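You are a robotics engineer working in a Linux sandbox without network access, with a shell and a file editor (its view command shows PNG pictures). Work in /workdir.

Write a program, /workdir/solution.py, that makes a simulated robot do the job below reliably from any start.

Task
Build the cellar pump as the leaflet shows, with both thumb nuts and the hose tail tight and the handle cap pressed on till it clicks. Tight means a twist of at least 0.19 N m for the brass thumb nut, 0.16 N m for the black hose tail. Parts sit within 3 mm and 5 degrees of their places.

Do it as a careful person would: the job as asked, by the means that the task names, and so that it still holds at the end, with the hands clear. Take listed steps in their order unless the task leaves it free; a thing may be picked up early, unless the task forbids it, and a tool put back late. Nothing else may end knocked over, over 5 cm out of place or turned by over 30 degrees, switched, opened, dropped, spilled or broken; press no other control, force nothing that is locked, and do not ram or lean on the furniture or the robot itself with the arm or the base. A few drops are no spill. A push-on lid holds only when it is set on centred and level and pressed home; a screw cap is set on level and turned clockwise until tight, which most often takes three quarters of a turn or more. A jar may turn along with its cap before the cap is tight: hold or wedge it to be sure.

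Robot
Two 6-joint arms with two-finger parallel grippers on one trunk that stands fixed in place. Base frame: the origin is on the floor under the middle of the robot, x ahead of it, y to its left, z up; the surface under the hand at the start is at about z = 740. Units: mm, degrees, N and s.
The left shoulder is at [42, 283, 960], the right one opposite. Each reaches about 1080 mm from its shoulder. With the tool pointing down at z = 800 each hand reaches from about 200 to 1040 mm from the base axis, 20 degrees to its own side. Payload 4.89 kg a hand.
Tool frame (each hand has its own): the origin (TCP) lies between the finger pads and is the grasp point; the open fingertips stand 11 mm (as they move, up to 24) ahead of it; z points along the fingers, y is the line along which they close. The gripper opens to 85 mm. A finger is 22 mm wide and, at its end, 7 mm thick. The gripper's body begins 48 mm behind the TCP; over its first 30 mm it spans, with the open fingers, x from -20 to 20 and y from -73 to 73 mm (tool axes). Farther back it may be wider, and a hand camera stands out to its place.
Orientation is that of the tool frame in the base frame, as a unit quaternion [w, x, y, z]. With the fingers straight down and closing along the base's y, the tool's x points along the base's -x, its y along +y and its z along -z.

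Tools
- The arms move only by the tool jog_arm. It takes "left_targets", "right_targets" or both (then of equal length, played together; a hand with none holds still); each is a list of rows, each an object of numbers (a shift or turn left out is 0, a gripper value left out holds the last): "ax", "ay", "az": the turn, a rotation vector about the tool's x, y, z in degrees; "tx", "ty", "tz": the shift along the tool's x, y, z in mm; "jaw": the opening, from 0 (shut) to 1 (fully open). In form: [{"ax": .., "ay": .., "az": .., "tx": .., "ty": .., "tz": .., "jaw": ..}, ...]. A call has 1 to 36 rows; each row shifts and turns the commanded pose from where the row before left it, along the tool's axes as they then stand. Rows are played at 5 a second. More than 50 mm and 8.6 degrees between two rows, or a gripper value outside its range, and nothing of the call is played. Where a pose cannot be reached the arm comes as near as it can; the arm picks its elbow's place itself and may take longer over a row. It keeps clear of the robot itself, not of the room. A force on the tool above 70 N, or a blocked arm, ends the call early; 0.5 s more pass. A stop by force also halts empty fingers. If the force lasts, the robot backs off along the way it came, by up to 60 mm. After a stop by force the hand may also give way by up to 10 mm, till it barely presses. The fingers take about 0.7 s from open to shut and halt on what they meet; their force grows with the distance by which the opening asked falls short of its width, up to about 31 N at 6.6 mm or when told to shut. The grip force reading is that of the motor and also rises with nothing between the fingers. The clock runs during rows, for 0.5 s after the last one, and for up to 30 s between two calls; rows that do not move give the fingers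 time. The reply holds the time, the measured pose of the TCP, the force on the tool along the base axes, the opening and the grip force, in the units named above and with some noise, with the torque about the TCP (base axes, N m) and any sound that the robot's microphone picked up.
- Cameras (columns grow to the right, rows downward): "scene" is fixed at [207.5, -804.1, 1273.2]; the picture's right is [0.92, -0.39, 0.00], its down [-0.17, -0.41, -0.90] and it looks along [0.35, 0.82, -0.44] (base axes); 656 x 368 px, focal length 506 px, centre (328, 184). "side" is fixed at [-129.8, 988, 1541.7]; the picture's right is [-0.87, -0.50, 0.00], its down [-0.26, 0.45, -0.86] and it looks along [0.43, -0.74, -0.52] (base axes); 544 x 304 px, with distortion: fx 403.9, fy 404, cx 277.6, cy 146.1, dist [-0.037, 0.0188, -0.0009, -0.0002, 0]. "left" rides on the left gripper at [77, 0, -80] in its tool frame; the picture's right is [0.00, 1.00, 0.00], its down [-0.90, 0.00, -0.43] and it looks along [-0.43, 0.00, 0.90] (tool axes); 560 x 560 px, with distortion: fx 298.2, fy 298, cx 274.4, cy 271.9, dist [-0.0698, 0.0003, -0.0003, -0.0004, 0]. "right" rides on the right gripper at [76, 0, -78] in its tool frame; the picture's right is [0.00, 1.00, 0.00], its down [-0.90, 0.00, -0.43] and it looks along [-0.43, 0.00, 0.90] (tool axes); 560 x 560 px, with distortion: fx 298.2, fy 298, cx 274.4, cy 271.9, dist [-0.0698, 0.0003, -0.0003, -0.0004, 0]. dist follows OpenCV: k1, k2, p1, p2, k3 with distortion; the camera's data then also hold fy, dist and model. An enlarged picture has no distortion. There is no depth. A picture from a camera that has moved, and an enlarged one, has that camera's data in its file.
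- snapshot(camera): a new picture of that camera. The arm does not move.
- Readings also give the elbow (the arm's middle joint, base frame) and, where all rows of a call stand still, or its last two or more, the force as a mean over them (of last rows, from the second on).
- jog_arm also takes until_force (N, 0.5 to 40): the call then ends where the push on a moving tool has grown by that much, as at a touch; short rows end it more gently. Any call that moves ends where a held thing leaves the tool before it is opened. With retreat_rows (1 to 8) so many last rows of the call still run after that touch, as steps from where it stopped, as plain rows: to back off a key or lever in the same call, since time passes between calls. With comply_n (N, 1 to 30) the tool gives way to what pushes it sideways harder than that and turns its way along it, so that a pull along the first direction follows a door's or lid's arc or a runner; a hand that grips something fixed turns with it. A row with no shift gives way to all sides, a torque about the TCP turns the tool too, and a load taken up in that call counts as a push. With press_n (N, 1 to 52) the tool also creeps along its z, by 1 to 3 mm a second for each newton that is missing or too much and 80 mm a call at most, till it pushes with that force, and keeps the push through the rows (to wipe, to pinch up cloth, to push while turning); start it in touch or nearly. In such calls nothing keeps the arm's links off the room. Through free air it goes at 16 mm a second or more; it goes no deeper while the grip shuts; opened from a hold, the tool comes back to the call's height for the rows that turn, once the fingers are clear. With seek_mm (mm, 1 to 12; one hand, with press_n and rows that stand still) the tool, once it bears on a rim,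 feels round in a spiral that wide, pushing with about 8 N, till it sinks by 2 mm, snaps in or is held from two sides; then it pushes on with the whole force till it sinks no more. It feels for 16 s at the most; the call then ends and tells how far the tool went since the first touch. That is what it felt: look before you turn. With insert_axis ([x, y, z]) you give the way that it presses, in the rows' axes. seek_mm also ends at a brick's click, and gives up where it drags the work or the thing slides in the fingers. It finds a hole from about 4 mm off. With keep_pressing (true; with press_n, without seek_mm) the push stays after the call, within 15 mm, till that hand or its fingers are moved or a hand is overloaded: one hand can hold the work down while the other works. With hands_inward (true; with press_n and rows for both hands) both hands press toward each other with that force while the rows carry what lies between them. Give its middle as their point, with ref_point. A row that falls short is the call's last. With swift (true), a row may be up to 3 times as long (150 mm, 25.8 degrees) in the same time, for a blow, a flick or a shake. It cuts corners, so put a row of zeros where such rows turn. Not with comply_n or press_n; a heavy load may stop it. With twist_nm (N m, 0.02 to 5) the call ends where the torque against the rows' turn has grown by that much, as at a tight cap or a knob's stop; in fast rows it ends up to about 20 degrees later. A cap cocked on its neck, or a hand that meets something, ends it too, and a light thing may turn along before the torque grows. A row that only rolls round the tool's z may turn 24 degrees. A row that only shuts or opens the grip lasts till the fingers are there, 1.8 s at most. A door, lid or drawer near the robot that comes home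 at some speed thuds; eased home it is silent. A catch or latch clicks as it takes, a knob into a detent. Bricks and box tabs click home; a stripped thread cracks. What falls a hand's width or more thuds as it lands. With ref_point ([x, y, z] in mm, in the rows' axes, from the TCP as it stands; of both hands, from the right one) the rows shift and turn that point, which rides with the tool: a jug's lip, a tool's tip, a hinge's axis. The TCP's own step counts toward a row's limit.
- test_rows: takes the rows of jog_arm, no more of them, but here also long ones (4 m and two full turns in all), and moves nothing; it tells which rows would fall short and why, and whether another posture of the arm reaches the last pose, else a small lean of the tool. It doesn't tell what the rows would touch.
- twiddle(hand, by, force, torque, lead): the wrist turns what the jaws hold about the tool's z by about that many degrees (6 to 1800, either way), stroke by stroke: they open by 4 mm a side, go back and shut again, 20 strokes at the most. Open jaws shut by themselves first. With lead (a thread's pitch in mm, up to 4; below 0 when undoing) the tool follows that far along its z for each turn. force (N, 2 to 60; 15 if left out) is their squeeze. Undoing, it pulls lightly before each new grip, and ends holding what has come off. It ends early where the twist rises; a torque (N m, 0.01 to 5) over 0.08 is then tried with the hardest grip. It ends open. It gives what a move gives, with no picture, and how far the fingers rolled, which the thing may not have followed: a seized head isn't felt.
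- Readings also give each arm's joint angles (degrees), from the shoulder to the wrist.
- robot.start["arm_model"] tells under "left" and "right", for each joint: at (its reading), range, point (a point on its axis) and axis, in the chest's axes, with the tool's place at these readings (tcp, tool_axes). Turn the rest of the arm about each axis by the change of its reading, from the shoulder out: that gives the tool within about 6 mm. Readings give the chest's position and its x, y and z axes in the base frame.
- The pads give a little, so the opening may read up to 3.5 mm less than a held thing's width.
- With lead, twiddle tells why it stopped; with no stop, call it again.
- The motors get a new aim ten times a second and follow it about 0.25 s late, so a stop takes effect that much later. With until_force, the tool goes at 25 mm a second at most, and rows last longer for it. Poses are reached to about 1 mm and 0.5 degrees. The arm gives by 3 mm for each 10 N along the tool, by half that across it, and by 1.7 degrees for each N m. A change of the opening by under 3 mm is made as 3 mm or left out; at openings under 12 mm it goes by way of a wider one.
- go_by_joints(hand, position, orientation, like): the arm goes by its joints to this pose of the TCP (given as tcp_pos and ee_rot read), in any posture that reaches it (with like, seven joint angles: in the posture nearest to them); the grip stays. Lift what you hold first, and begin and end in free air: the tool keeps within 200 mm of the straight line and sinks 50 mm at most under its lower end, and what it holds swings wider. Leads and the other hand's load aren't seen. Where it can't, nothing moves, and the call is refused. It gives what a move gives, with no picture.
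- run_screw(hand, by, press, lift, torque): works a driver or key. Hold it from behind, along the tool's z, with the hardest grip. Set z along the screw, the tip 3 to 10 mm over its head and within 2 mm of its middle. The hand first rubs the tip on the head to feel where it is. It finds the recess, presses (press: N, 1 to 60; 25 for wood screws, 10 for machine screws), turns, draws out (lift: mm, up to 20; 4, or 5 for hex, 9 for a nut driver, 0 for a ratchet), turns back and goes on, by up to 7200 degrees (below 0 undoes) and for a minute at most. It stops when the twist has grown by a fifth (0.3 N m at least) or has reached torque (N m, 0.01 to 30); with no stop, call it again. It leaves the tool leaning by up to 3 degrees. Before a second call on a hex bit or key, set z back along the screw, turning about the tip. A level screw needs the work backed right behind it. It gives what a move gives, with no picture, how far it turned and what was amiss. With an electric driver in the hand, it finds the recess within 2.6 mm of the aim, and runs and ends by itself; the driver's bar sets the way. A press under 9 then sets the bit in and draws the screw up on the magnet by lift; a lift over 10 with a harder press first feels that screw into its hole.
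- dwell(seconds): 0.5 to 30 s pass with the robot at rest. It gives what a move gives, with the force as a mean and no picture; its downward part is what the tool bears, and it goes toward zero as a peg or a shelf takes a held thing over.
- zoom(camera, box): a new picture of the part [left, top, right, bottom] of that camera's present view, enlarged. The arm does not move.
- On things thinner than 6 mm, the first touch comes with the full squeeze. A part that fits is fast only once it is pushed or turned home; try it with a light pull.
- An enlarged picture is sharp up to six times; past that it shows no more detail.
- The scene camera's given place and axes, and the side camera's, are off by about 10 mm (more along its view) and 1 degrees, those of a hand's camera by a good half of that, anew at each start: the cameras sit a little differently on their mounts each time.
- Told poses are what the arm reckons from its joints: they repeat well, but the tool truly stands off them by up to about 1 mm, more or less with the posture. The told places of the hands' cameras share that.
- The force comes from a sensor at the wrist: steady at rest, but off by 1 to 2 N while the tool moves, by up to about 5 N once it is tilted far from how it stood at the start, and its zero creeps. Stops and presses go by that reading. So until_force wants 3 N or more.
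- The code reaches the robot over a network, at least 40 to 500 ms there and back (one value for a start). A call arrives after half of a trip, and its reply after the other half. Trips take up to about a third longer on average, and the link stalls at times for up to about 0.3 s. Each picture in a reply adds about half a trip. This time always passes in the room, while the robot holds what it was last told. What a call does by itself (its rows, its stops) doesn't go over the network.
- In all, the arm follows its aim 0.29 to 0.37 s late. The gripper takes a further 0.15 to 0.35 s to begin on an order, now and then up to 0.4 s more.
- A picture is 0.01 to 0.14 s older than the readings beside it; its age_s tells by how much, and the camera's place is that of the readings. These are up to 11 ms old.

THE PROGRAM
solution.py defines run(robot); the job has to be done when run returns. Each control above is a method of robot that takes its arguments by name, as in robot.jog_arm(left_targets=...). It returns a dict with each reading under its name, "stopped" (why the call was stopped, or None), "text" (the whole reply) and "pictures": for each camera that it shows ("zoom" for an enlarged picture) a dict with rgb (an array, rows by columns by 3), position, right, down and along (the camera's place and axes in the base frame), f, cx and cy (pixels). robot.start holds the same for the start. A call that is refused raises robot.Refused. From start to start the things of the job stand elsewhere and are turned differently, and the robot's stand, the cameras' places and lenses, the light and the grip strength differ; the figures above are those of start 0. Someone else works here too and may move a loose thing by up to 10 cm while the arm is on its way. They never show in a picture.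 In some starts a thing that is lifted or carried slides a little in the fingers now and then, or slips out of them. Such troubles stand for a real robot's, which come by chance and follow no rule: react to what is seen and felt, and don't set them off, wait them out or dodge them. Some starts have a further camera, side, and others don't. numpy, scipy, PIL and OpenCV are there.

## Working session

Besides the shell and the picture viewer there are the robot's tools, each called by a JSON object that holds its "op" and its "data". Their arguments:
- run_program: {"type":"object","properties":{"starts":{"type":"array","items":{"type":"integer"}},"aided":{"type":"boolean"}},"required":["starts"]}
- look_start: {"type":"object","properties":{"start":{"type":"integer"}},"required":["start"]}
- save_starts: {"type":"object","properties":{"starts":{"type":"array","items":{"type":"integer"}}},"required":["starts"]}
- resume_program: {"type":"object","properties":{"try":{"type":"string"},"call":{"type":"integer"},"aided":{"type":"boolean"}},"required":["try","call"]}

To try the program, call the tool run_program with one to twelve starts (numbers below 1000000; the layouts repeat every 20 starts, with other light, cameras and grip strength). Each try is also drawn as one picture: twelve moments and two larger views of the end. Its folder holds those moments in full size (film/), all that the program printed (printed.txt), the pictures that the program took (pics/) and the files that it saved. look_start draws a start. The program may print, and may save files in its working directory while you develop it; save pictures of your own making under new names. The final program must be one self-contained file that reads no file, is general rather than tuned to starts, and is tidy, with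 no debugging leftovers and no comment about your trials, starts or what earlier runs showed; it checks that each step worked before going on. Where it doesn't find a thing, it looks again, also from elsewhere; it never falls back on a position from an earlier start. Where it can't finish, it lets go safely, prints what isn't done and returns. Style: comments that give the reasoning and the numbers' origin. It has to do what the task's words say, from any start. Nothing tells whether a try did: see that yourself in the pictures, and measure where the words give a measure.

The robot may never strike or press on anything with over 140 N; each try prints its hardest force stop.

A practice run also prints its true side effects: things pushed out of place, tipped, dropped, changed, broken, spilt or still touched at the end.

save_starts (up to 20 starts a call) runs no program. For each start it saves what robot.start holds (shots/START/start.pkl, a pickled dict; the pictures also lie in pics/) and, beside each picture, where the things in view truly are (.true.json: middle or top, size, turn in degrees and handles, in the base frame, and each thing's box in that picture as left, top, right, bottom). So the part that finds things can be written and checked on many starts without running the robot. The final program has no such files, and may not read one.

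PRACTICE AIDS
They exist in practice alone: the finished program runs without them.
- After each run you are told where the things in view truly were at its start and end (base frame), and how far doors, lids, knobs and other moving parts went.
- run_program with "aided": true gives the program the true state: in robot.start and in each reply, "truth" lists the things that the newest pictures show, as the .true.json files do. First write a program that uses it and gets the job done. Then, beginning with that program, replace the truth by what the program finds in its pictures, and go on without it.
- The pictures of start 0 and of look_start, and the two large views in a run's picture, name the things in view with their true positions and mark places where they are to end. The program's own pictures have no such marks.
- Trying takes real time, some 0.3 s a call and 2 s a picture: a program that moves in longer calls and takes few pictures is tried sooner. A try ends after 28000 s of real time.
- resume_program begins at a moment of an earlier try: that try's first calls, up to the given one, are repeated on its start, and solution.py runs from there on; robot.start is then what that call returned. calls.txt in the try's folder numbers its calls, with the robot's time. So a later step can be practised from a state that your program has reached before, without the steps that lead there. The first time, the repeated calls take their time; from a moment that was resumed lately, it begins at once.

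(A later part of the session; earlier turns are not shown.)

```bash
cd /workdir; ls; ls dev dev/x dev/old; wc -l dev/p*.py dev/head*
```

```text
dev
pics
runs
shots
solution.py
start0
dev:
build.py
cal5.pkl
cal6.pkl
cal7.pkl
devlib.py
dims.py
dims2.py
harness.py
head.py
lg.sh
lib0.py
mock.py
mont.py
old
p1_geom.py
p2_parts.py
p3_vision.py
p4_hand.py
p5_bench.py
p6_find.py
p7_screw.py
p8_job.py
sub.py
t_detect.py
t_find.py
t_grip.py
t_lost.py
t_nut.py
t_refind.py
tq.sh
view.py
x
x_arm.py

dev/old:
head.py
p1_geom.py
p3_vision.py
p6_job_v1.py
solution_final_a.py
solution_run023.py
v2
v3
v4
v5
v6
v7
v8
v9
y_drop.py
y_hold.py
y_inside.py
y_nuts.py
y_nutx.py
y_rest.py
y_seal_cycles.py

dev/x:
clear.py
e1.py
e2.py
e3.py
even.py
even2.py
gmax.py
mk.py
nt2.py
nuttrace.py
nutturns.py
nutyaw.py
rel.py
   222 dev/p1_geom.py
   143 dev/p2_parts.py
   266 dev/p3_vision.py
   239 dev/p4_hand.py
   335 dev/p5_bench.py
   176 dev/p6_find.py
   130 dev/p7_screw.py
   482 dev/p8_job.py
    18 dev/head.py
  2011 total
```

```bash
cd /workdir/dev; cat head* p1_geom.py p2_parts.py
```

```text
"""Builds the cellar pump in the leaflet's order: strainer, casing, shaft, impeller, seal, motor,
two thumb nuts, poppet, hose tail and handle cap.

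Each part has a model of simple solids, whose edges are fitted to enlarged pictures from the hands'
cameras. The same fit finds a part on the bench, tells how it sits in the fingers and checks it on
its seat. The fits are good to half a millimetre once each camera has been calibrated on the pump's
foot. Parts are lowered by feel; one that lies is passed to the other hand, which stands it up.
A step that goes wrong is taken up again from a new look."""

from copy import copy
from functools import lru_cache
from itertools import islice, product

import cv2
import numpy as np
from numpy.linalg import inv, norm
from scipy.optimize import least_squares
from scipy.spatial.transform import Rotation
# ------------------------------------------------------------------ poses (4 x 4, mm and degrees)

UP = np.array([0.0, 0.0, 1.0])


def unit(v):
    v = np.asarray(v, float)
    return v / np.maximum(norm(v, axis=-1, keepdims=True), 1e-12)


def shift(x=0.0, y=0.0, z=0.0):
    T = np.eye(4)
    T[:3, 3] = x, y, z
    return T


def turn(x=0.0, y=0.0, z=0.0):
    """The pose turned by the rotation vector (x, y, z)."""
    T = np.eye(4)
    T[:3, :3] = cv2.Rodrigues(np.radians([float(x), float(y), float(z)]))[0]
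    return T


def rotvec(T):
    return Rotation.from_matrix(T[:3, :3]).as_rotvec(degrees=True)


def place(T, points):
    return np.asarray(points, float) @ T[:3, :3].T + T[:3, 3]


def angle(a, b):
    return float(np.degrees(np.arctan2(norm(np.cross(a, b)), np.dot(a, b))))


def swing(a, b):
    """The shortest turn that takes direction a to direction b."""
    axis = np.cross(a, b)
    if norm(axis) < 1e-9:
        axis = np.cross(a, [0.6, 0.8, 0.0])
    return turn(*unit(axis) * angle(a, b))


def about(point, T):
    """The turn T carried out about a point."""
    return shift(*point) @ T @ shift(*-np.asarray(point, float))


def heading(v):
    return float(np.degrees(np.arctan2(v[1], v[0])))


def wrap(a, period=360.0):
    return (a + period / 2) % period - period / 2


def best_first(choices):
    """Sorts tuples that begin with their merit."""
    return sorted(choices, key=lambda choice: -choice[0])


def best_of(choices):
    return best_first(choices)[0]


# ------------------------------------------------------------------ shapes


def segment(a, b, step):
    """Points along a straight edge, and its direction at each."""
    a, b = np.asarray(a, float), np.asarray(b, float)
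    n = max(1, round(norm(b - a) / step))
    return a + np.outer((np.arange(n) + 0.5) / n, b - a), np.tile(unit(b - a), (n, 1))


class Lathe:
    """A turned solid: outer and inner profile as (radius, height) pairs from the bottom up.
    Its rims between the two `dull` heights do not show in pictures."""

    CELL = 0.125  # mm to a cell of the distance table over radius and height

    def __init__(self, outer, inner=(), at=np.eye(4), dull=(0, 0)):
        self.outer, self.inner = np.array(outer, float), np.array(inner, float).reshape(-1, 2)
        self.at, self.back = at, inv(at)
        self.rims = [(r, z) for r, z in np.vstack([self.outer, self.inner]) if not dull[0] < z < dull[1]]
        self.low = np.array([0.0, self.outer[0, 1] - 2])
        self.high = self.outer.max(0) + 2
        closing = self.inner[::-1] if len(self.inner) else self.outer[[-1, 0]] * [0, 1]
        section = np.zeros(((self.high - self.low) / self.CELL + 2).astype(int)[::-1], np.uint8)
        corners = (np.vstack([self.outer, closing]) - self.low) / self.CELL
        cv2.fillPoly(section, [np.round(corners).astype(np.int32)], 1)
        out, deep = (cv2.distanceTransform(m, cv2.DIST_L2, 5) for m in (1 - section, section))
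        self.table = (out - np.maximum(deep - 1, 0)) * self.CELL

    def distance(self, points):
        p = place(self.back, points)
        r, z = np.hypot(p[..., 0], p[..., 1]), p[..., 2]
        rc, zc = np.minimum(r, self.high[0]), np.clip(z, self.low[1], self.high[1])
        cell = self.table[((zc - self.low[1]) / self.CELL + 0.5).astype(int),
                          (rc / self.CELL + 0.5).astype(int)]
        return cell + np.hypot(r - rc, z - zc)

    def edges(self, eye, step):
        """Its rims, and the outlines of its walls as seen from the eye."""
        ex, ey, ez = place(self.back, eye)
        found = []
        for r, z in self.rims:
            a = np.linspace(0, 2 * np.pi, max(10, round(2 * np.pi * r / step)), endpoint=False)
            c, s = np.cos(a), np.sin(a)
            found.append((np.c_[r * c, r * s, np.full(len(a), z)], np.c_[-s, c, 0 * a]))
        for (r0, z0), (r1, z1) in zip(self.outer, self.outer[1:]):
            if z1 - z0 > 1.5:
                # The line of sight grazes the cone where its radius at the eye's height
                # equals the eye's distance from the axis along that meridian.
                graze = (r0 + (r1 - r0) * (ez - z0) / (z1 - z0)) / max(np.hypot(ex, ey), 1e-6)
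                for side in (-1, 1) if abs(graze) < 0.9 else ():
                    a = np.arctan2(ey, ex) + side * np.arccos(graze)
                    c, s = np.cos(a), np.sin(a)
                    found.append(segment((r0 * c, r0 * s, z0), (r1 * c, r1 * s, z1), step))
        return [(place(self.at, p), t @ self.at[:3, :3].T) for p, t in found]

    def skin(self, step):
        """Points all over its outside."""
        profile = np.vstack([self.outer[:1] * [0, 1], self.outer, self.outer[-1:] * [0, 1]])
        if len(self.inner):
            profile[[0, -1]] = self.inner[[0, -1]]
        rings = np.vstack([profile] + [segment(a, b, step)[0] for a, b in zip(profile, profile[1:])
                                       if norm(b - a) > step])
        return place(self.at, [(r * np.cos(a), r * np.sin(a), z) for r, z in rings
                               for a in np.linspace(0, 2 * np.pi, int(2 * np.pi * r / step) + 2)])


class Prism:
    """A convex outline (anticlockwise) drawn up from one height to another."""

    def __init__(self, outline, low, high, at=np.eye(4), sides=None):
        self.outline, self.low, self.high = np.array(outline, float), low, high
        self.at, self.back = at, inv(at)
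        self.sides = list(zip(self.outline, np.roll(self.outline, -1, 0)))
        along = unit([b - a for a, b in self.sides])
        self.normals = np.c_[along[:, 1], -along[:, 0]]
        self.offsets = (self.normals * self.outline).sum(1)
        self.shown = self.sides if sides is None else [self.sides[i] for i in sides]

    def distance(self, points):
        x, y, z = np.moveaxis(place(self.back, points), -1, 0)
        far = np.maximum(self.low - z, z - self.high)
        for (nx, ny), offset in zip(self.normals, self.offsets):
            far = np.maximum(far, x * nx + y * ny - offset)
        return far

    def edges(self, eye, step):
        found = [segment((*a, z), (*b, z), step) for z in (self.low, self.high) for a, b in self.shown]
        return [(place(self.at, p), t @ self.at[:3, :3].T) for p, t in found]

    def skin(self, step):
        """Points all over its sides."""
        rim = np.vstack([self.outline] + [segment(a, b, step)[0] for a, b in self.sides])
        heights = np.linspace(self.low, self.high, int((self.high - self.low) / step) + 2)
        return place(self.at, [(x, y, z) for x, y in rim for z in heights])


class Placed:
    """Solids that stand at a pose, as one solid."""

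    def __init__(self, solids, at):
        self.solids, self.at, self.back = solids, at, inv(at)

    def distance(self, points):
        return distance(self.solids, place(self.back, points))

    def edges(self, eye, step):
        points, tangents = edges(self.solids, place(self.back, eye), step)
        return [(place(self.at, points), tangents @ self.at[:3, :3].T)]

    def skin(self, step):
        return place(self.at, skin(self.solids, step))


def box(x0, x1, y0, y1, z0, z1, sides=None):
    (x0, x1), (y0, y1) = sorted((x0, x1)), sorted((y0, y1))
    return Prism([(x0, y0), (x1, y0), (x1, y1), (x0, y1)], z0, z1, sides=sides)


def tube(outer, inner, low, high, x=0.0, y=0.0):
    bore = [(inner, low), (inner, high)] if inner else ()
    return Lathe([(outer, low), (outer, high)], bore, shift(x, y))


def rod(a, b, radius):
    a, b = np.array(a, float), np.array(b, float)
    return Lathe([(radius, 0), (radius, norm(b - a))], at=shift(*a) @ swing(UP, b - a), dull=(-np.inf, np.inf))


def distance(solids, points):
    """About how far each point is from the nearest of the solids; below 0 inside."""
    return np.min([solid.distance(points) for solid in solids], axis=0)


def skin(solids, step):
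    return np.vstack([solid.skin(step) for solid in solids])


def edges(solids, eye, step):
    found = [edge for solid in solids for edge in solid.edges(eye, step)]
    return np.vstack([p for p, _ in found]), np.vstack([t for _, t in found])


def hidden(solids, points, eye):
    """Which points the solids hide from the eye. Each line of sight is walked in steps as long
    as the free room round it, and of 0.7 mm at least."""
    ray, left = unit(eye - points), norm(eye - points, axis=1)
    gone, blocked = np.full(len(points), 0.7), np.zeros(len(points), bool)
    live = np.arange(len(points))
    for count in range(40):
        if not len(live):
            break
        room = distance(solids, points[live] + ray[live] * gone[live, None])
        blocked[live] = room < -0.15
        gone[live] += np.maximum(room, 0.7 + 0.1 * count)
        live = live[~blocked[live] & (gone[live] < left[live])]
    return blocked
# ------------------------------------------------------------------ the kit
# Sizes were measured on enlarged pictures of the parts. A part's frame has its origin in the
# middle of its underside and z up its axis. On the built pump x runs along the two studs and
# -y points along the foot's arrow, where the leaflet has the outlet and the motor's label.

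STUD, OUTLET = 66.0, 68.0  # the studs' and the outlet's distance from the pump's axis
BOARD = 12.0  # the work board's thickness
ON_BUSH = 57.6  # the TCP's height over the foot's underside when the shut fingertips touch its bush
ARROW = np.array([0.0, -35.0, 9.7])  # the yellow arrow on the foot
TABLE = 740.0  # about the height of the bench top, as the task gives it


class Part:
    def __init__(self, name, solids, colour, area, period=None, share=0.8):
        """area: the square mm that it covers from above, and share: how much of it has its colour.
        period: the turn (degrees) after which it looks the same; None if it is round."""
        self.name, self.solids, self.colour, self.period = name, solids, colour, period
        self.area, self.share = area, share
        self.skin = skin(solids, 4.0)
        self.few = self.skin[::len(self.skin) // 60 + 1]
        self.height = float(self.skin[:, 2].max())
        self.middle = np.array([0.0, 0.0, self.height / 2])
        self.radius = float(norm(self.skin - self.middle, axis=1).max())

    def flipped(self, T):
        return T @ about(self.middle, turn(y=180))

    def alike(self, T, like):
        """Of the poses in which it looks as at T, the nearest to another."""
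        if self in REVERSIBLE and T[:3, 2] @ like[:3, 2] < 0:
            T = self.flipped(T)
        spin = heading((inv(T) @ swing(like[:3, 2], T[:3, 2]) @ like)[:3, 0])
        return T @ turn(z=spin - wrap(spin, self.period) if self.period else spin)

    def apart(self, a, b):
        """The mm and the degrees between two of its poses."""
        return norm(place(a, self.middle) - place(b, self.middle)), norm(rotvec(inv(b) @ self.alike(a, b)))


FOOT = Part('pump foot', [
    Prism([(82.7, -21.2), (82.7, 21.2), (30.5, 49.3), (-30.5, 49.3),
           (-82.7, 21.2), (-82.7, -21.2), (-30.5, -49.3), (30.5, -49.3)], 0, 9.1),
    Lathe([(24.3, 9.7), (24.3, 11.8), (22.4, 13.8)]),
    Lathe([(7, 13.8), (7, 33.8)], [(3.1, 13.8), (3.1, 32.3), (4.55, 33.8)]),
    *[tube(9, 0, 9.7, 29.4, x) for x in (-STUD, STUD)],
    *[Lathe([(3, 29.4), (3, 77), (2.2, 78)], at=shift(x)) for x in (-STUD, STUD)]], 'black', 12000, 180)
STRAINER = Part('strainer ring', [
    Lathe([(29, 0), (29, 19.8)], [(26.1, 0), (24.9, 1.2), (24.9, 18.6), (26.1, 19.8)])], 'steel', 700, share=0.5)
CASING = Part('casing', [
    Lathe([(35.9, 0), (35.9, 24)], [(10.9, 0), (10.9, 2.9), (26.9, 2.9), (26.9, 22.6), (27.9, 24)]),
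    Lathe([(15, 0), (15, 44)], [(6.55, 0), (6.55, 42), (8.6, 44)], shift(y=-OUTLET)),
    box(-11.8, 11.8, -58, -34, 1, 20, (1, 3)),
    *[tube(12, 3.55, 0, 23.8, x) for x in (-STUD, STUD)],
    *[box(35 * s, 58 * s, -8.9, 8.9, 0, 23.8, (0, 2)) for s in (-1, 1)]], 'yellow', 6000, 360)
SHAFT = Part('shaft', [Lathe([(2.2, 0), (3, 0.8), (3, 65.2), (2.2, 66)])], 'white', 100, share=0.4)
IMPELLER = Part('impeller', [
    Lathe([(23.4, 0), (23.4, 2.4), (9.9, 2.4), (9.9, 16), (9.9, 43)], [(3.35, 0), (3.35, 43)])],
    'red', 1700, share=0.45)
SEAL = Part('sealing ring', [
    Lathe([(25.2, 0), (26.5, 4.9), (29.5, 4.9), (29.5, 8)], [(21.9, 0), (21.9, 8)])], 'blue', 1200)
# The soft seal squashes in a grip, and then jumps as it springs back. So it is held from inside, by the
# thin last 6 mm of both fingers. At this opening they are clear of it, and of the impeller's hub between them.
SEAL_CLEAR = 23
MOTOR = Part('motor', [
    Lathe([(33.9, 0), (33.9, 5.9), (27.9, 5.9), (27.9, 79), (27.1, 80), (24.9, 80), (24.9, 86.4), (23.3, 88)]),
    *[tube(12, 3.7, 0, 5.9, x) for x in (-STUD, STUD)],
    *[box(33 * s, 58 * s, -8.8, 8.8, 0, 5.9, (0, 2)) for s in (-1, 1)]], 'black', 5000, 180, 0.6)
NUT = Part('thumb nut', [
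    Lathe([(8, 0), (8, 5), (12.8, 5), (12.8, 16)], [(3.3, 0), (3.3, 16)])], 'brass', 480)
POPPET = Part('valve poppet', [
    Lathe([(4.75, 0), (5.95, 1.2), (5.95, 12), (10.5, 12), (10.5, 14.9), (9.9, 15.5),
           (5, 15.5), (5, 27.8), (3.8, 29)])], 'green', 340)
TAIL = Part('hose tail', [
    Lathe([(19.6, 0), (19.6, 21), (15, 21), (9.35, 31), (9.35, 34), (10.95, 34), (9.35, 42),
           (10.95, 42), (9.35, 50), (10.95, 50), (9.35, 59)],
          [(17, 0), (15.5, 2), (15.5, 18), (6.9, 26), (6.9, 59)], dull=(25, 55))], 'black', 1500)
CAP = Part('handle cap', [
    Lathe([(29, 0), (29, 11), (24, 16)]), rod((-12.8, 0, 38.2), (12.8, 0, 38.2), 4),
    *[rod((19 * s, 0, 16), (19 * s, 0, 32.3), 4) for s in (-1, 1)],
    *[rod((19 * s, 0, 32.3), (12.8 * s, 0, 38.2), 4) for s in (-1, 1)]], 'yellow', 2600, 180)

REVERSIBLE = (STRAINER, SHAFT)  # the same either way up

# Where a part that lies is taken across its axis: the height of the fingers' middle on it, its width
# there, and how far their tips pass its axis. The first leave its upper end free for the other hand.
CROSS_GRIPS = {TAIL: [(10, 38.5, 10), (19, 38.5, 10)],
               POPPET: [(-2, 11.8, 6), (-4.5, 11.8, 6), (6, 21, 6), (13.4, 21, 6)],
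               SHAFT: [(16, 6, 2.5), (33, 6, 2.5)], IMPELLER: [(1, 46.8, 10)], STRAINER: [(-4, 58, 10), (10, 58, 10)],
               NUT: [(-7, 16, 7), (10, 25.6, 7)], MOTOR: [(26, 55.8, 10)], CAP: [(0, 58, 10)]}

# What is glued to the work board, in the frame of the foot that stands in its nest: the board,
# the nest's four strips, the shaft's block, the low block beside it and the seal's two rails.
SHAFT_HOME = shift(150, -65)
SHAFT_BLOCK = box(134, 166, -81, -49, 0, 26)
FIXTURES = [box(-350, 350, -120, 200, -BOARD, 0),
            *[box(-20, 20, 50 * s, 59 * s, 0, 7) for s in (-1, 1)],
            *[box(82 * s, 91 * s, -20, 20, 0, 7) for s in (-1, 1)],
            SHAFT_BLOCK, box(197, 227, -80, -50, 0, 10),
            *[box(-150 + 13 * s, -150 + 22 * s, 99, 167, 0, 9) for s in (-1, 1)]]


def ground(points, blocks):
    """The height of the bench, or of the highest of these blocks, under each point."""
    return np.max([np.where(block.distance(points * [1, 1, 0] + UP * block.high) < 0.01, block.high, -BOARD)
                   for block in blocks], axis=0)


# The bench top, and the room that is left to the leaflet's stand and the wall behind the board.
BENCH = [box(-1200, 1200, -600, 700, -100, -BOARD),
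         Prism([(212, -BOARD), (700, -BOARD), (700, 270), (418, 270)], -270, 270,
               turn(z=90) @ turn(x=90)),
         box(-1200, 1200, 420, 700, -BOARD, 400)]
LEAFLET = box(-270, 270, 200, 700, -BOARD, 400)  # its drawings are easily taken for parts


def tip_depth(gap):
    """How far the fingertips stand ahead of the TCP: they swing on links 57 mm long."""
    return float(np.sqrt(57.15 ** 2 - (gap / 2 - 5.2) ** 2) - 32.5)


@lru_cache(maxsize=None)
def fingers(gap):
    """The palm and the fingers in the tool frame, at an opening of so many whole mm."""
    tip, half = tip_depth(gap), gap / 2
    knuckle = (61 + 14 * (gap / 85) ** 0.7, -65 - 0.3 * gap)
    links = [(half + 1, tip - 38), (5, -80), (knuckle[0], knuckle[1] - 7), (knuckle[0], knuckle[1] + 6),
             (half + 32, tip - 45), (half + 13, tip - 38)]
    solids = [box(-19, 19, -24, 24, -105, -49)]
    for s in (-1, 1):
        solids += [box(-11, 11, s * half, s * (half + 7), tip - 38, tip),
                   box(-8, 8, s * (half + 7), s * (half + 13), tip - 38, tip - 6),
                   Prism(links, -17, 17, turn(z=90 * s) @ turn(x=90))]
    return solids


# The gripper's base, the camera with its bracket, and the box on the side opposite.
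WRIST = [tube(38, 0, -160, -103), box(62, 99, -15, 15, -120, -84), box(38, 62, -6, 6, -130, -104),
         box(-54, -29, -22, 22, -123, -85)]


@lru_cache(maxsize=None)
def gripper_skin(gap):
    return skin(fingers(gap) + WRIST, 5.0)
```

```bash
cd /workdir/dev; cat p3_vision.py
```

```text
# ------------------------------------------------------------------ pictures and model fitting


def gradients(rgb, blur):
    """The products xx, xy and yy of a picture's slopes. The root lifts the faint edges within black parts."""
    smooth = cv2.GaussianBlur(np.sqrt(rgb.astype(np.float32) + 20) * 20, (0, 0), blur)
    gx = cv2.Sobel(smooth, cv2.CV_32F, 1, 0, scale=0.125)
    gy = cv2.Sobel(smooth, cv2.CV_32F, 0, 1, scale=0.125)
    return np.dstack([(gx * gx).mean(2), (gx * gy).mean(2), (gy * gy).mean(2)])


class View:
    """One undistorted picture with its camera's pose (x right, y down, z along the view)."""

    def __init__(self, picture, correction=np.eye(4)):
        self.told = np.eye(4)
        axes = np.column_stack([picture['right'], picture['down'], picture['along']])
        self.told[:3, :3] = Rotation.from_matrix(axes).as_matrix()
        self.told[:3, 3] = picture['position']
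        self.camera = self.told @ correction
        # Pixel i covers i to i + 1 in the camera's data; arrays index its middle.
        self.f, self.centre = picture['f'], np.array([picture['cx'], picture['cy']]) - 0.5
        self.rgb = np.ascontiguousarray(picture['rgb'])
        self.size = np.array(self.rgb.shape[1::-1])
        self.tensor = gradients(self.rgb, 1.0)
        self.grain = float(np.sqrt(np.median(self.tensor[..., 0] + self.tensor[..., 2])))

    @property
    def eye(self):
        return self.camera[:3, 3]

    def pixels(self, points):
        p = place(inv(self.camera), points)
        return self.centre + self.f * p[..., :2] / np.maximum(p[..., 2:], 1e-3)

    def scale(self, point):
        """Pixels to the millimetre at this point."""
        return self.f / place(inv(self.camera), point)[2]

    def shows(self, points, border=3):
        uv = self.pixels(points)
        return ((uv > border) & (uv < self.size - 1 - border)).all(-1)

    def on_plane(self, pixel, z):
        ray = self.camera[:3, :3] @ np.r_[(np.asarray(pixel) - self.centre) / self.f, 1.0]
        return self.eye + ray * (z - self.eye[2]) / ray[2]

    def seen_edges(self, solids, T, step, screens=()):
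        """The model's edge points and directions, in its own frame, that this picture can show."""
        eye = place(inv(T), self.eye)
        points, tangents = edges(solids, eye, step)
        keep = self.shows(place(T, points))
        for others, at in [(solids, T), *screens]:
            local = inv(at) @ T
            keep[keep] = ~hidden(others, place(local, points[keep]), place(local, eye))
        return points[keep], tangents[keep]

    def normals(self, points, tangents):
        along = unit(self.pixels(points + 0.1 * tangents) - self.pixels(points))
        return np.c_[-along[:, 1], along[:, 0]]

    def strength(self, uv, normals):
        """How much more the picture changes across an edge than along it, at these pixels."""
        uv = uv.astype(np.float32)
        xx, xy, yy = np.moveaxis(cv2.remap(self.tensor, uv[..., 0], uv[..., 1], cv2.INTER_LINEAR), -1, 0)
        nx, ny = normals[:, :1], normals[:, 1:]
        across = np.maximum(xx * nx * nx + 2 * xy * nx * ny + yy * ny * ny, 0)
        return np.sqrt(across) - 2 * np.sqrt(np.maximum(xx + yy - across, 0))

    def match(self, points, tangents, sigma):
        """For each model point the offset (px) to the picture's edges within about sigma (px),
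        how sure that is (0 to 1), and the change of the offset with the point's place."""
        uv, normals = self.pixels(points), self.normals(points, tangents)
        offsets = np.arange(-np.ceil(3 * sigma + 1), np.ceil(3 * sigma + 1) + 1)
        s = self.strength(uv[:, None] + normals[:, None] * offsets[:, None], normals)
        left, middle, right = s[:, :-2], s[:, 1:-1], s[:, 2:]
        peak = (middle > left) & (middle >= right) & (middle > 0)
        where = offsets[1:-1] + 0.5 * (left - right) / np.minimum(left - 2 * middle + right, -1e-6)
        where = np.where(peak, where, 0)
        clear = middle ** 2 / (middle ** 2 + (2.5 * self.grain + 0.4) ** 2)
        weight = peak * clear * np.exp(-0.5 * (where / sigma) ** 2)
        p = place(inv(self.camera), points)
        slope = np.c_[normals, -(normals * p[:, :2]).sum(1) / p[:, 2]] * (self.f / p[:, 2:])
        return ((weight * where).sum(1) / (weight.sum(1) + 1e-9), weight.max(1),
                slope @ self.camera[:3, :3].T)


# One picture tells little of a thing's distance and lean, and clutter draws a fit astray. So each
# is held to what the thing can do, in mm along three axes and degrees about them:
LEVEL = ((8, 8, 0.2), (0.1, 0.1, 8))  # slide and turn on what it stands on,
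RESTING = ((3, 3, 1), 4)  # also lean a little,
FREE = (2, 3)  # be a little off in any way,
GUIDED = ((0.5, 0.5, 3), (1.5, 1.5, 3))  # stay high on the pump,
PINCHED = ((0.5, 0.4, 2), (0.5, 2, 1))  # slide and swing between the pads (tool axes).


def fit(solids, T, views, reach, trust, screens=(), axes=np.eye(3)):
    """Moves a model from pose T till its edges lie on those in the views.

    Edges are first sought about `reach` mm round the model's, then ever closer. `trust` tells
    how far (mm, degrees; one number or one for each of the axes) the true pose may be from T, and
    holds what the views leave open.
    Gives the pose and the share of the model's edges that each view bears out."""
    start = T
    root = np.kron(np.eye(2), axes) / np.concatenate([np.broadcast_to(each, 3) for each in trust])
    stiffness = root @ root.T
    sigmas = np.geomspace(reach, 0.2, int(2.5 * np.log(reach / 0.2)) + 2)
    for stage, sigma in enumerate(sigmas):
        if stage % 3 == 0:
            steps = [max(0.6, 3.5 / view.scale(T[:3, 3])) for view in views]
            seen = [view.seen_edges(solids, T, step, screens) for view, step in zip(views, steps)]
            if sum(len(points) for points, _ in seen) < 12:
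                return T, [0.0] * len(views)
            middle = np.vstack([points for points, _ in seen]).mean(0)
        for _ in range(3):
            pivot = place(T, middle)
            normal = stiffness.copy()
            pull = stiffness @ np.r_[place(start, middle) - pivot, rotvec(start @ inv(T))]
            support = []
            for view, step, (points, tangents) in zip(views, steps, seen):
                if len(points) < 6:
                    support.append(0.0)
                    continue
                points, scale = place(T, points), view.scale(pivot)
                offset, sure, slope = view.match(points, tangents @ T[:3, :3].T, max(sigma * scale, 0.9))
                rows = np.c_[slope, np.radians(np.cross(points - pivot, slope))]
                # Each 5 mm of edge counts as one measurement, good to 0.1 mm plus 0.3 px.
                weight = sure * step / 5 / ((0.1 + 0.3 * sigma) * scale + 0.3) ** 2
                normal += rows.T @ (rows * weight[:, None])
                pull += rows.T @ (weight * offset)
                support.append(float(sure.mean()))
            move = np.linalg.solve(normal, pull)
            T = shift(*move[:3]) @ about(pivot, turn(*move[3:])) @ T
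    return T, support


# Hue (degrees), saturation, and brightness against the picture's upper quartile, each from and to. They
# are wide, for any light; the wood has hues of 28 to 43 and a saturation of 0.4 at most.
COLOURS = {'yellow': (40, 70, 0.5, 1, 0.3, 9), 'brass': (28, 100, 0.22, 1, 0.2, 9),
           'red': (335, 375, 0.3, 1, 0.1, 9), 'green': (95, 170, 0.25, 1, 0.2, 9),
           'blue': (205, 240, 0.45, 1, 0.3, 9), 'black': (0, 360, 0, 0.5, 0, 0.65),
           'steel': (0, 360, 0, 0.33, 0.4, 9), 'white': (0, 360, 0, 0.25, 0.8, 9)}


@lru_cache(maxsize=None)
def outline(part, azimuth, elevation):
    """A part's visible edge points and their directions, as seen from afar."""
    eye = part.middle + place(turn(z=azimuth) @ turn(y=-elevation), [450, 0, 0])
    points, tangents = edges(part.solids, eye, max(2.0, part.radius / 8))
    seen = ~hidden(part.solids, points, eye)
    return points[seen], tangents[seen]


class Sketch:
    """A view at about a pixel to the millimetre, as maps of colours and of edges in eight
    directions, over which the outline of a part can be slid. The hand's own fingers are left out."""

    def __init__(self, view, hand):
        self.view, self.shrink = view, min(1.0, 1.1 / view.scale(view.on_plane(view.size / 2, TABLE)))
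        rgb = cv2.resize(view.rgb, None, fx=self.shrink, fy=self.shrink, interpolation=cv2.INTER_AREA)
        self.size = np.array(rgb.shape[1::-1])
        self.open = 1 - self.cover([place(hand.tool, solid.skin(100)) for solid in fingers(round(hand.gap))[1:]])
        self.smooth = cv2.blur(rgb, (2, 2)).astype(np.float32) / 255
        self.hsv = cv2.cvtColor(self.smooth, cv2.COLOR_RGB2HSV)
        self.hsv[..., 2] /= np.percentile(self.hsv[..., 2], 75)
        xx, xy, yy = np.moveaxis(gradients(rgb, 0.8), -1, 0)
        floor = 2 * np.sqrt(np.median(xx + yy)) + 2.5
        maps = []
        for a in np.arange(8) * np.pi / 8:
            across = np.maximum(xx * np.cos(a) ** 2 + xy * np.sin(2 * a) + yy * np.sin(a) ** 2, 0)
            edge = np.maximum(np.sqrt(across) - 1.2 * np.sqrt(np.maximum(xx + yy - across, 0)), 0) ** 2
            maps.append(cv2.GaussianBlur(cv2.dilate(edge / (edge + floor ** 2), np.ones((3, 3))), (0, 0), 1.0))
        # Clutter, which has edges every way, counts for less.
        self.maps = (np.array(maps) - 0.5 * np.mean(maps, axis=0)) * self.open
        self.masks = {}

    def pixels(self, points):
        return (self.view.pixels(points) + 0.5) * self.shrink - 0.5

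    def cover(self, clouds):
        """A map that is 1 within the outline of each cloud of points."""
        inside = np.zeros(self.size[::-1], np.uint8)
        for points in clouds:
            cv2.fillConvexPoly(inside, cv2.convexHull(np.clip(self.pixels(points), -5000, 5000).astype(np.int32)), 1)
        return inside

    def news(self, before, clouds):
        """A copy that keeps only what has changed since an earlier sketch from the same place, and
        what lies at these clouds of points. The two may be 2 px apart, and differ in exposure."""
        old, near = cv2.resize(before.smooth, tuple(self.size)), np.ones((5, 5))
        old *= np.median(self.smooth / (old + 0.01), axis=(0, 1))
        changed = np.maximum(self.smooth - cv2.dilate(old, near), cv2.erode(old, near) - self.smooth).max(2) > 0.06
        keep = cv2.dilate(cv2.medianBlur(changed.astype(np.uint8), 3) | self.cover(clouds), near, iterations=3)
        fresh = copy(self)
        fresh.open, fresh.maps, fresh.masks = self.open * keep, self.maps * keep, {}
        return fresh

    def spread(self, points, steps):
        """Rows and columns of these points when they are shifted by each of the steps, both ways."""
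        u, v = np.round(self.pixels(points)).astype(int).T
        return (np.clip(v[:, None, None] + steps[:, None], 0, self.size[1] - 1),
                np.clip(u[:, None, None] + steps, 0, self.size[0] - 1))

    def mask(self, colour):
        if colour not in self.masks:
            hue0, hue1, sat0, sat1, value0, value1 = COLOURS[colour]
            hue, sat, value = np.moveaxis(self.hsv, -1, 0)
            self.masks[colour] = self.open * (((hue - hue0) % 360 <= hue1 - hue0) & (sat >= sat0) & (sat <= sat1)
                                              & (value >= value0) & (value <= value1)).astype(np.float32)
        return self.masks[colour]

    def area(self, colour, point, reach):
        """How many square mm of this colour show within `reach` of a point."""
        scale = self.view.scale(point) * self.shrink
        (u0, v0), (u1, v1) = (np.maximum(self.pixels(point) + way * reach * scale, 0).astype(int) for way in (-1, 1))
        return self.mask(colour)[v0:v1, u0:u1].sum() / scale ** 2

    def coloured(self, part, T, steps=np.array([0])):
        """From 0.2 to 1, how well the picture has a part's colour where it would be."""
        share = self.mask(part.colour)[self.spread(place(T, part.few), steps)].mean(0)
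        return np.minimum(1, 0.2 + share / part.share)

    def slide(self, part, T, reach):
        """Slides a part from pose T by up to `reach` mm, on the level, to where its outline and its
        colour suit the picture best. Gives a mark for that (up to about 0.6) and the pose."""
        sight = place(inv(T), self.view.eye) - part.middle
        azimuth, elevation = heading(sight), 10 * round(9 - angle(sight, UP) / 10)
        if part.period:
            points, tangents = outline(part, 20 * round(azimuth % part.period / 20), elevation)
            facing = T @ turn(z=azimuth - azimuth % part.period)
        else:
            points, tangents = outline(part, 0, elevation)
            facing = T @ turn(z=azimuth)
        points, middle = place(facing, points), place(T, part.middle)
        normals = self.view.normals(points, tangents @ facing[:3, :3].T)
        directions = np.round(np.arctan2(normals[:, 1], normals[:, 0]) * 8 / np.pi).astype(int) % 8
        scale = self.view.scale(middle) * self.shrink
        steps = np.arange(-round(reach * scale), round(reach * scale) + 1, 2 if reach > 8 else 1)
        marks = (self.maps[(directions[:, None, None], *self.spread(points, steps))].mean(0)
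                 * self.coloured(part, T, steps))
        row, column = np.unravel_index(marks.argmax(), marks.shape)
        moved = self.view.on_plane(self.view.pixels(middle) + steps[[column, row]] / self.shrink, middle[2])
        T = shift(*moved - middle) @ T
        return marks.max() * self.view.shows(place(T, part.few), 0).mean() ** 2, T


def search(part, sketches, spots, poses, free=lambda T: True):
    """The likeliest poses of a part within 20 mm of these spots. poses(spot) tells how it may lie
    there, and free(T) whether there is room for it."""
    def best(spots, reach, distinct, most):
        found, kept = [], []
        for spot in spots:
            showing = [sketch for sketch in sketches if sketch.view.shows(spot, 0)
                       and sketch.area(part.colour, spot, 20 + part.radius / 2) > part.share * part.area / 4]
            if showing:
                found += [sketch.slide(part, T, reach) for T in poses(spot) for sketch in showing]
        for mark, T in best_first(found)[:600]:
            if len(kept) == most or kept and mark < 0.6 * kept[0][0]:
                break
            if all((np.array(part.apart(T, other)) > distinct).any() for _, other in kept) and free(T):
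                kept.append((mark, T))
        return [T for _, T in kept]

    # Each place is taken up anew, as the ground there may be higher or lower than at the spots.
    return [T for rank, first in enumerate(best(spots, 20, (25, 360), 9))
            for T in best([place(first, part.middle)], 7, (15, 25), max(1, 3 - rank))]
```

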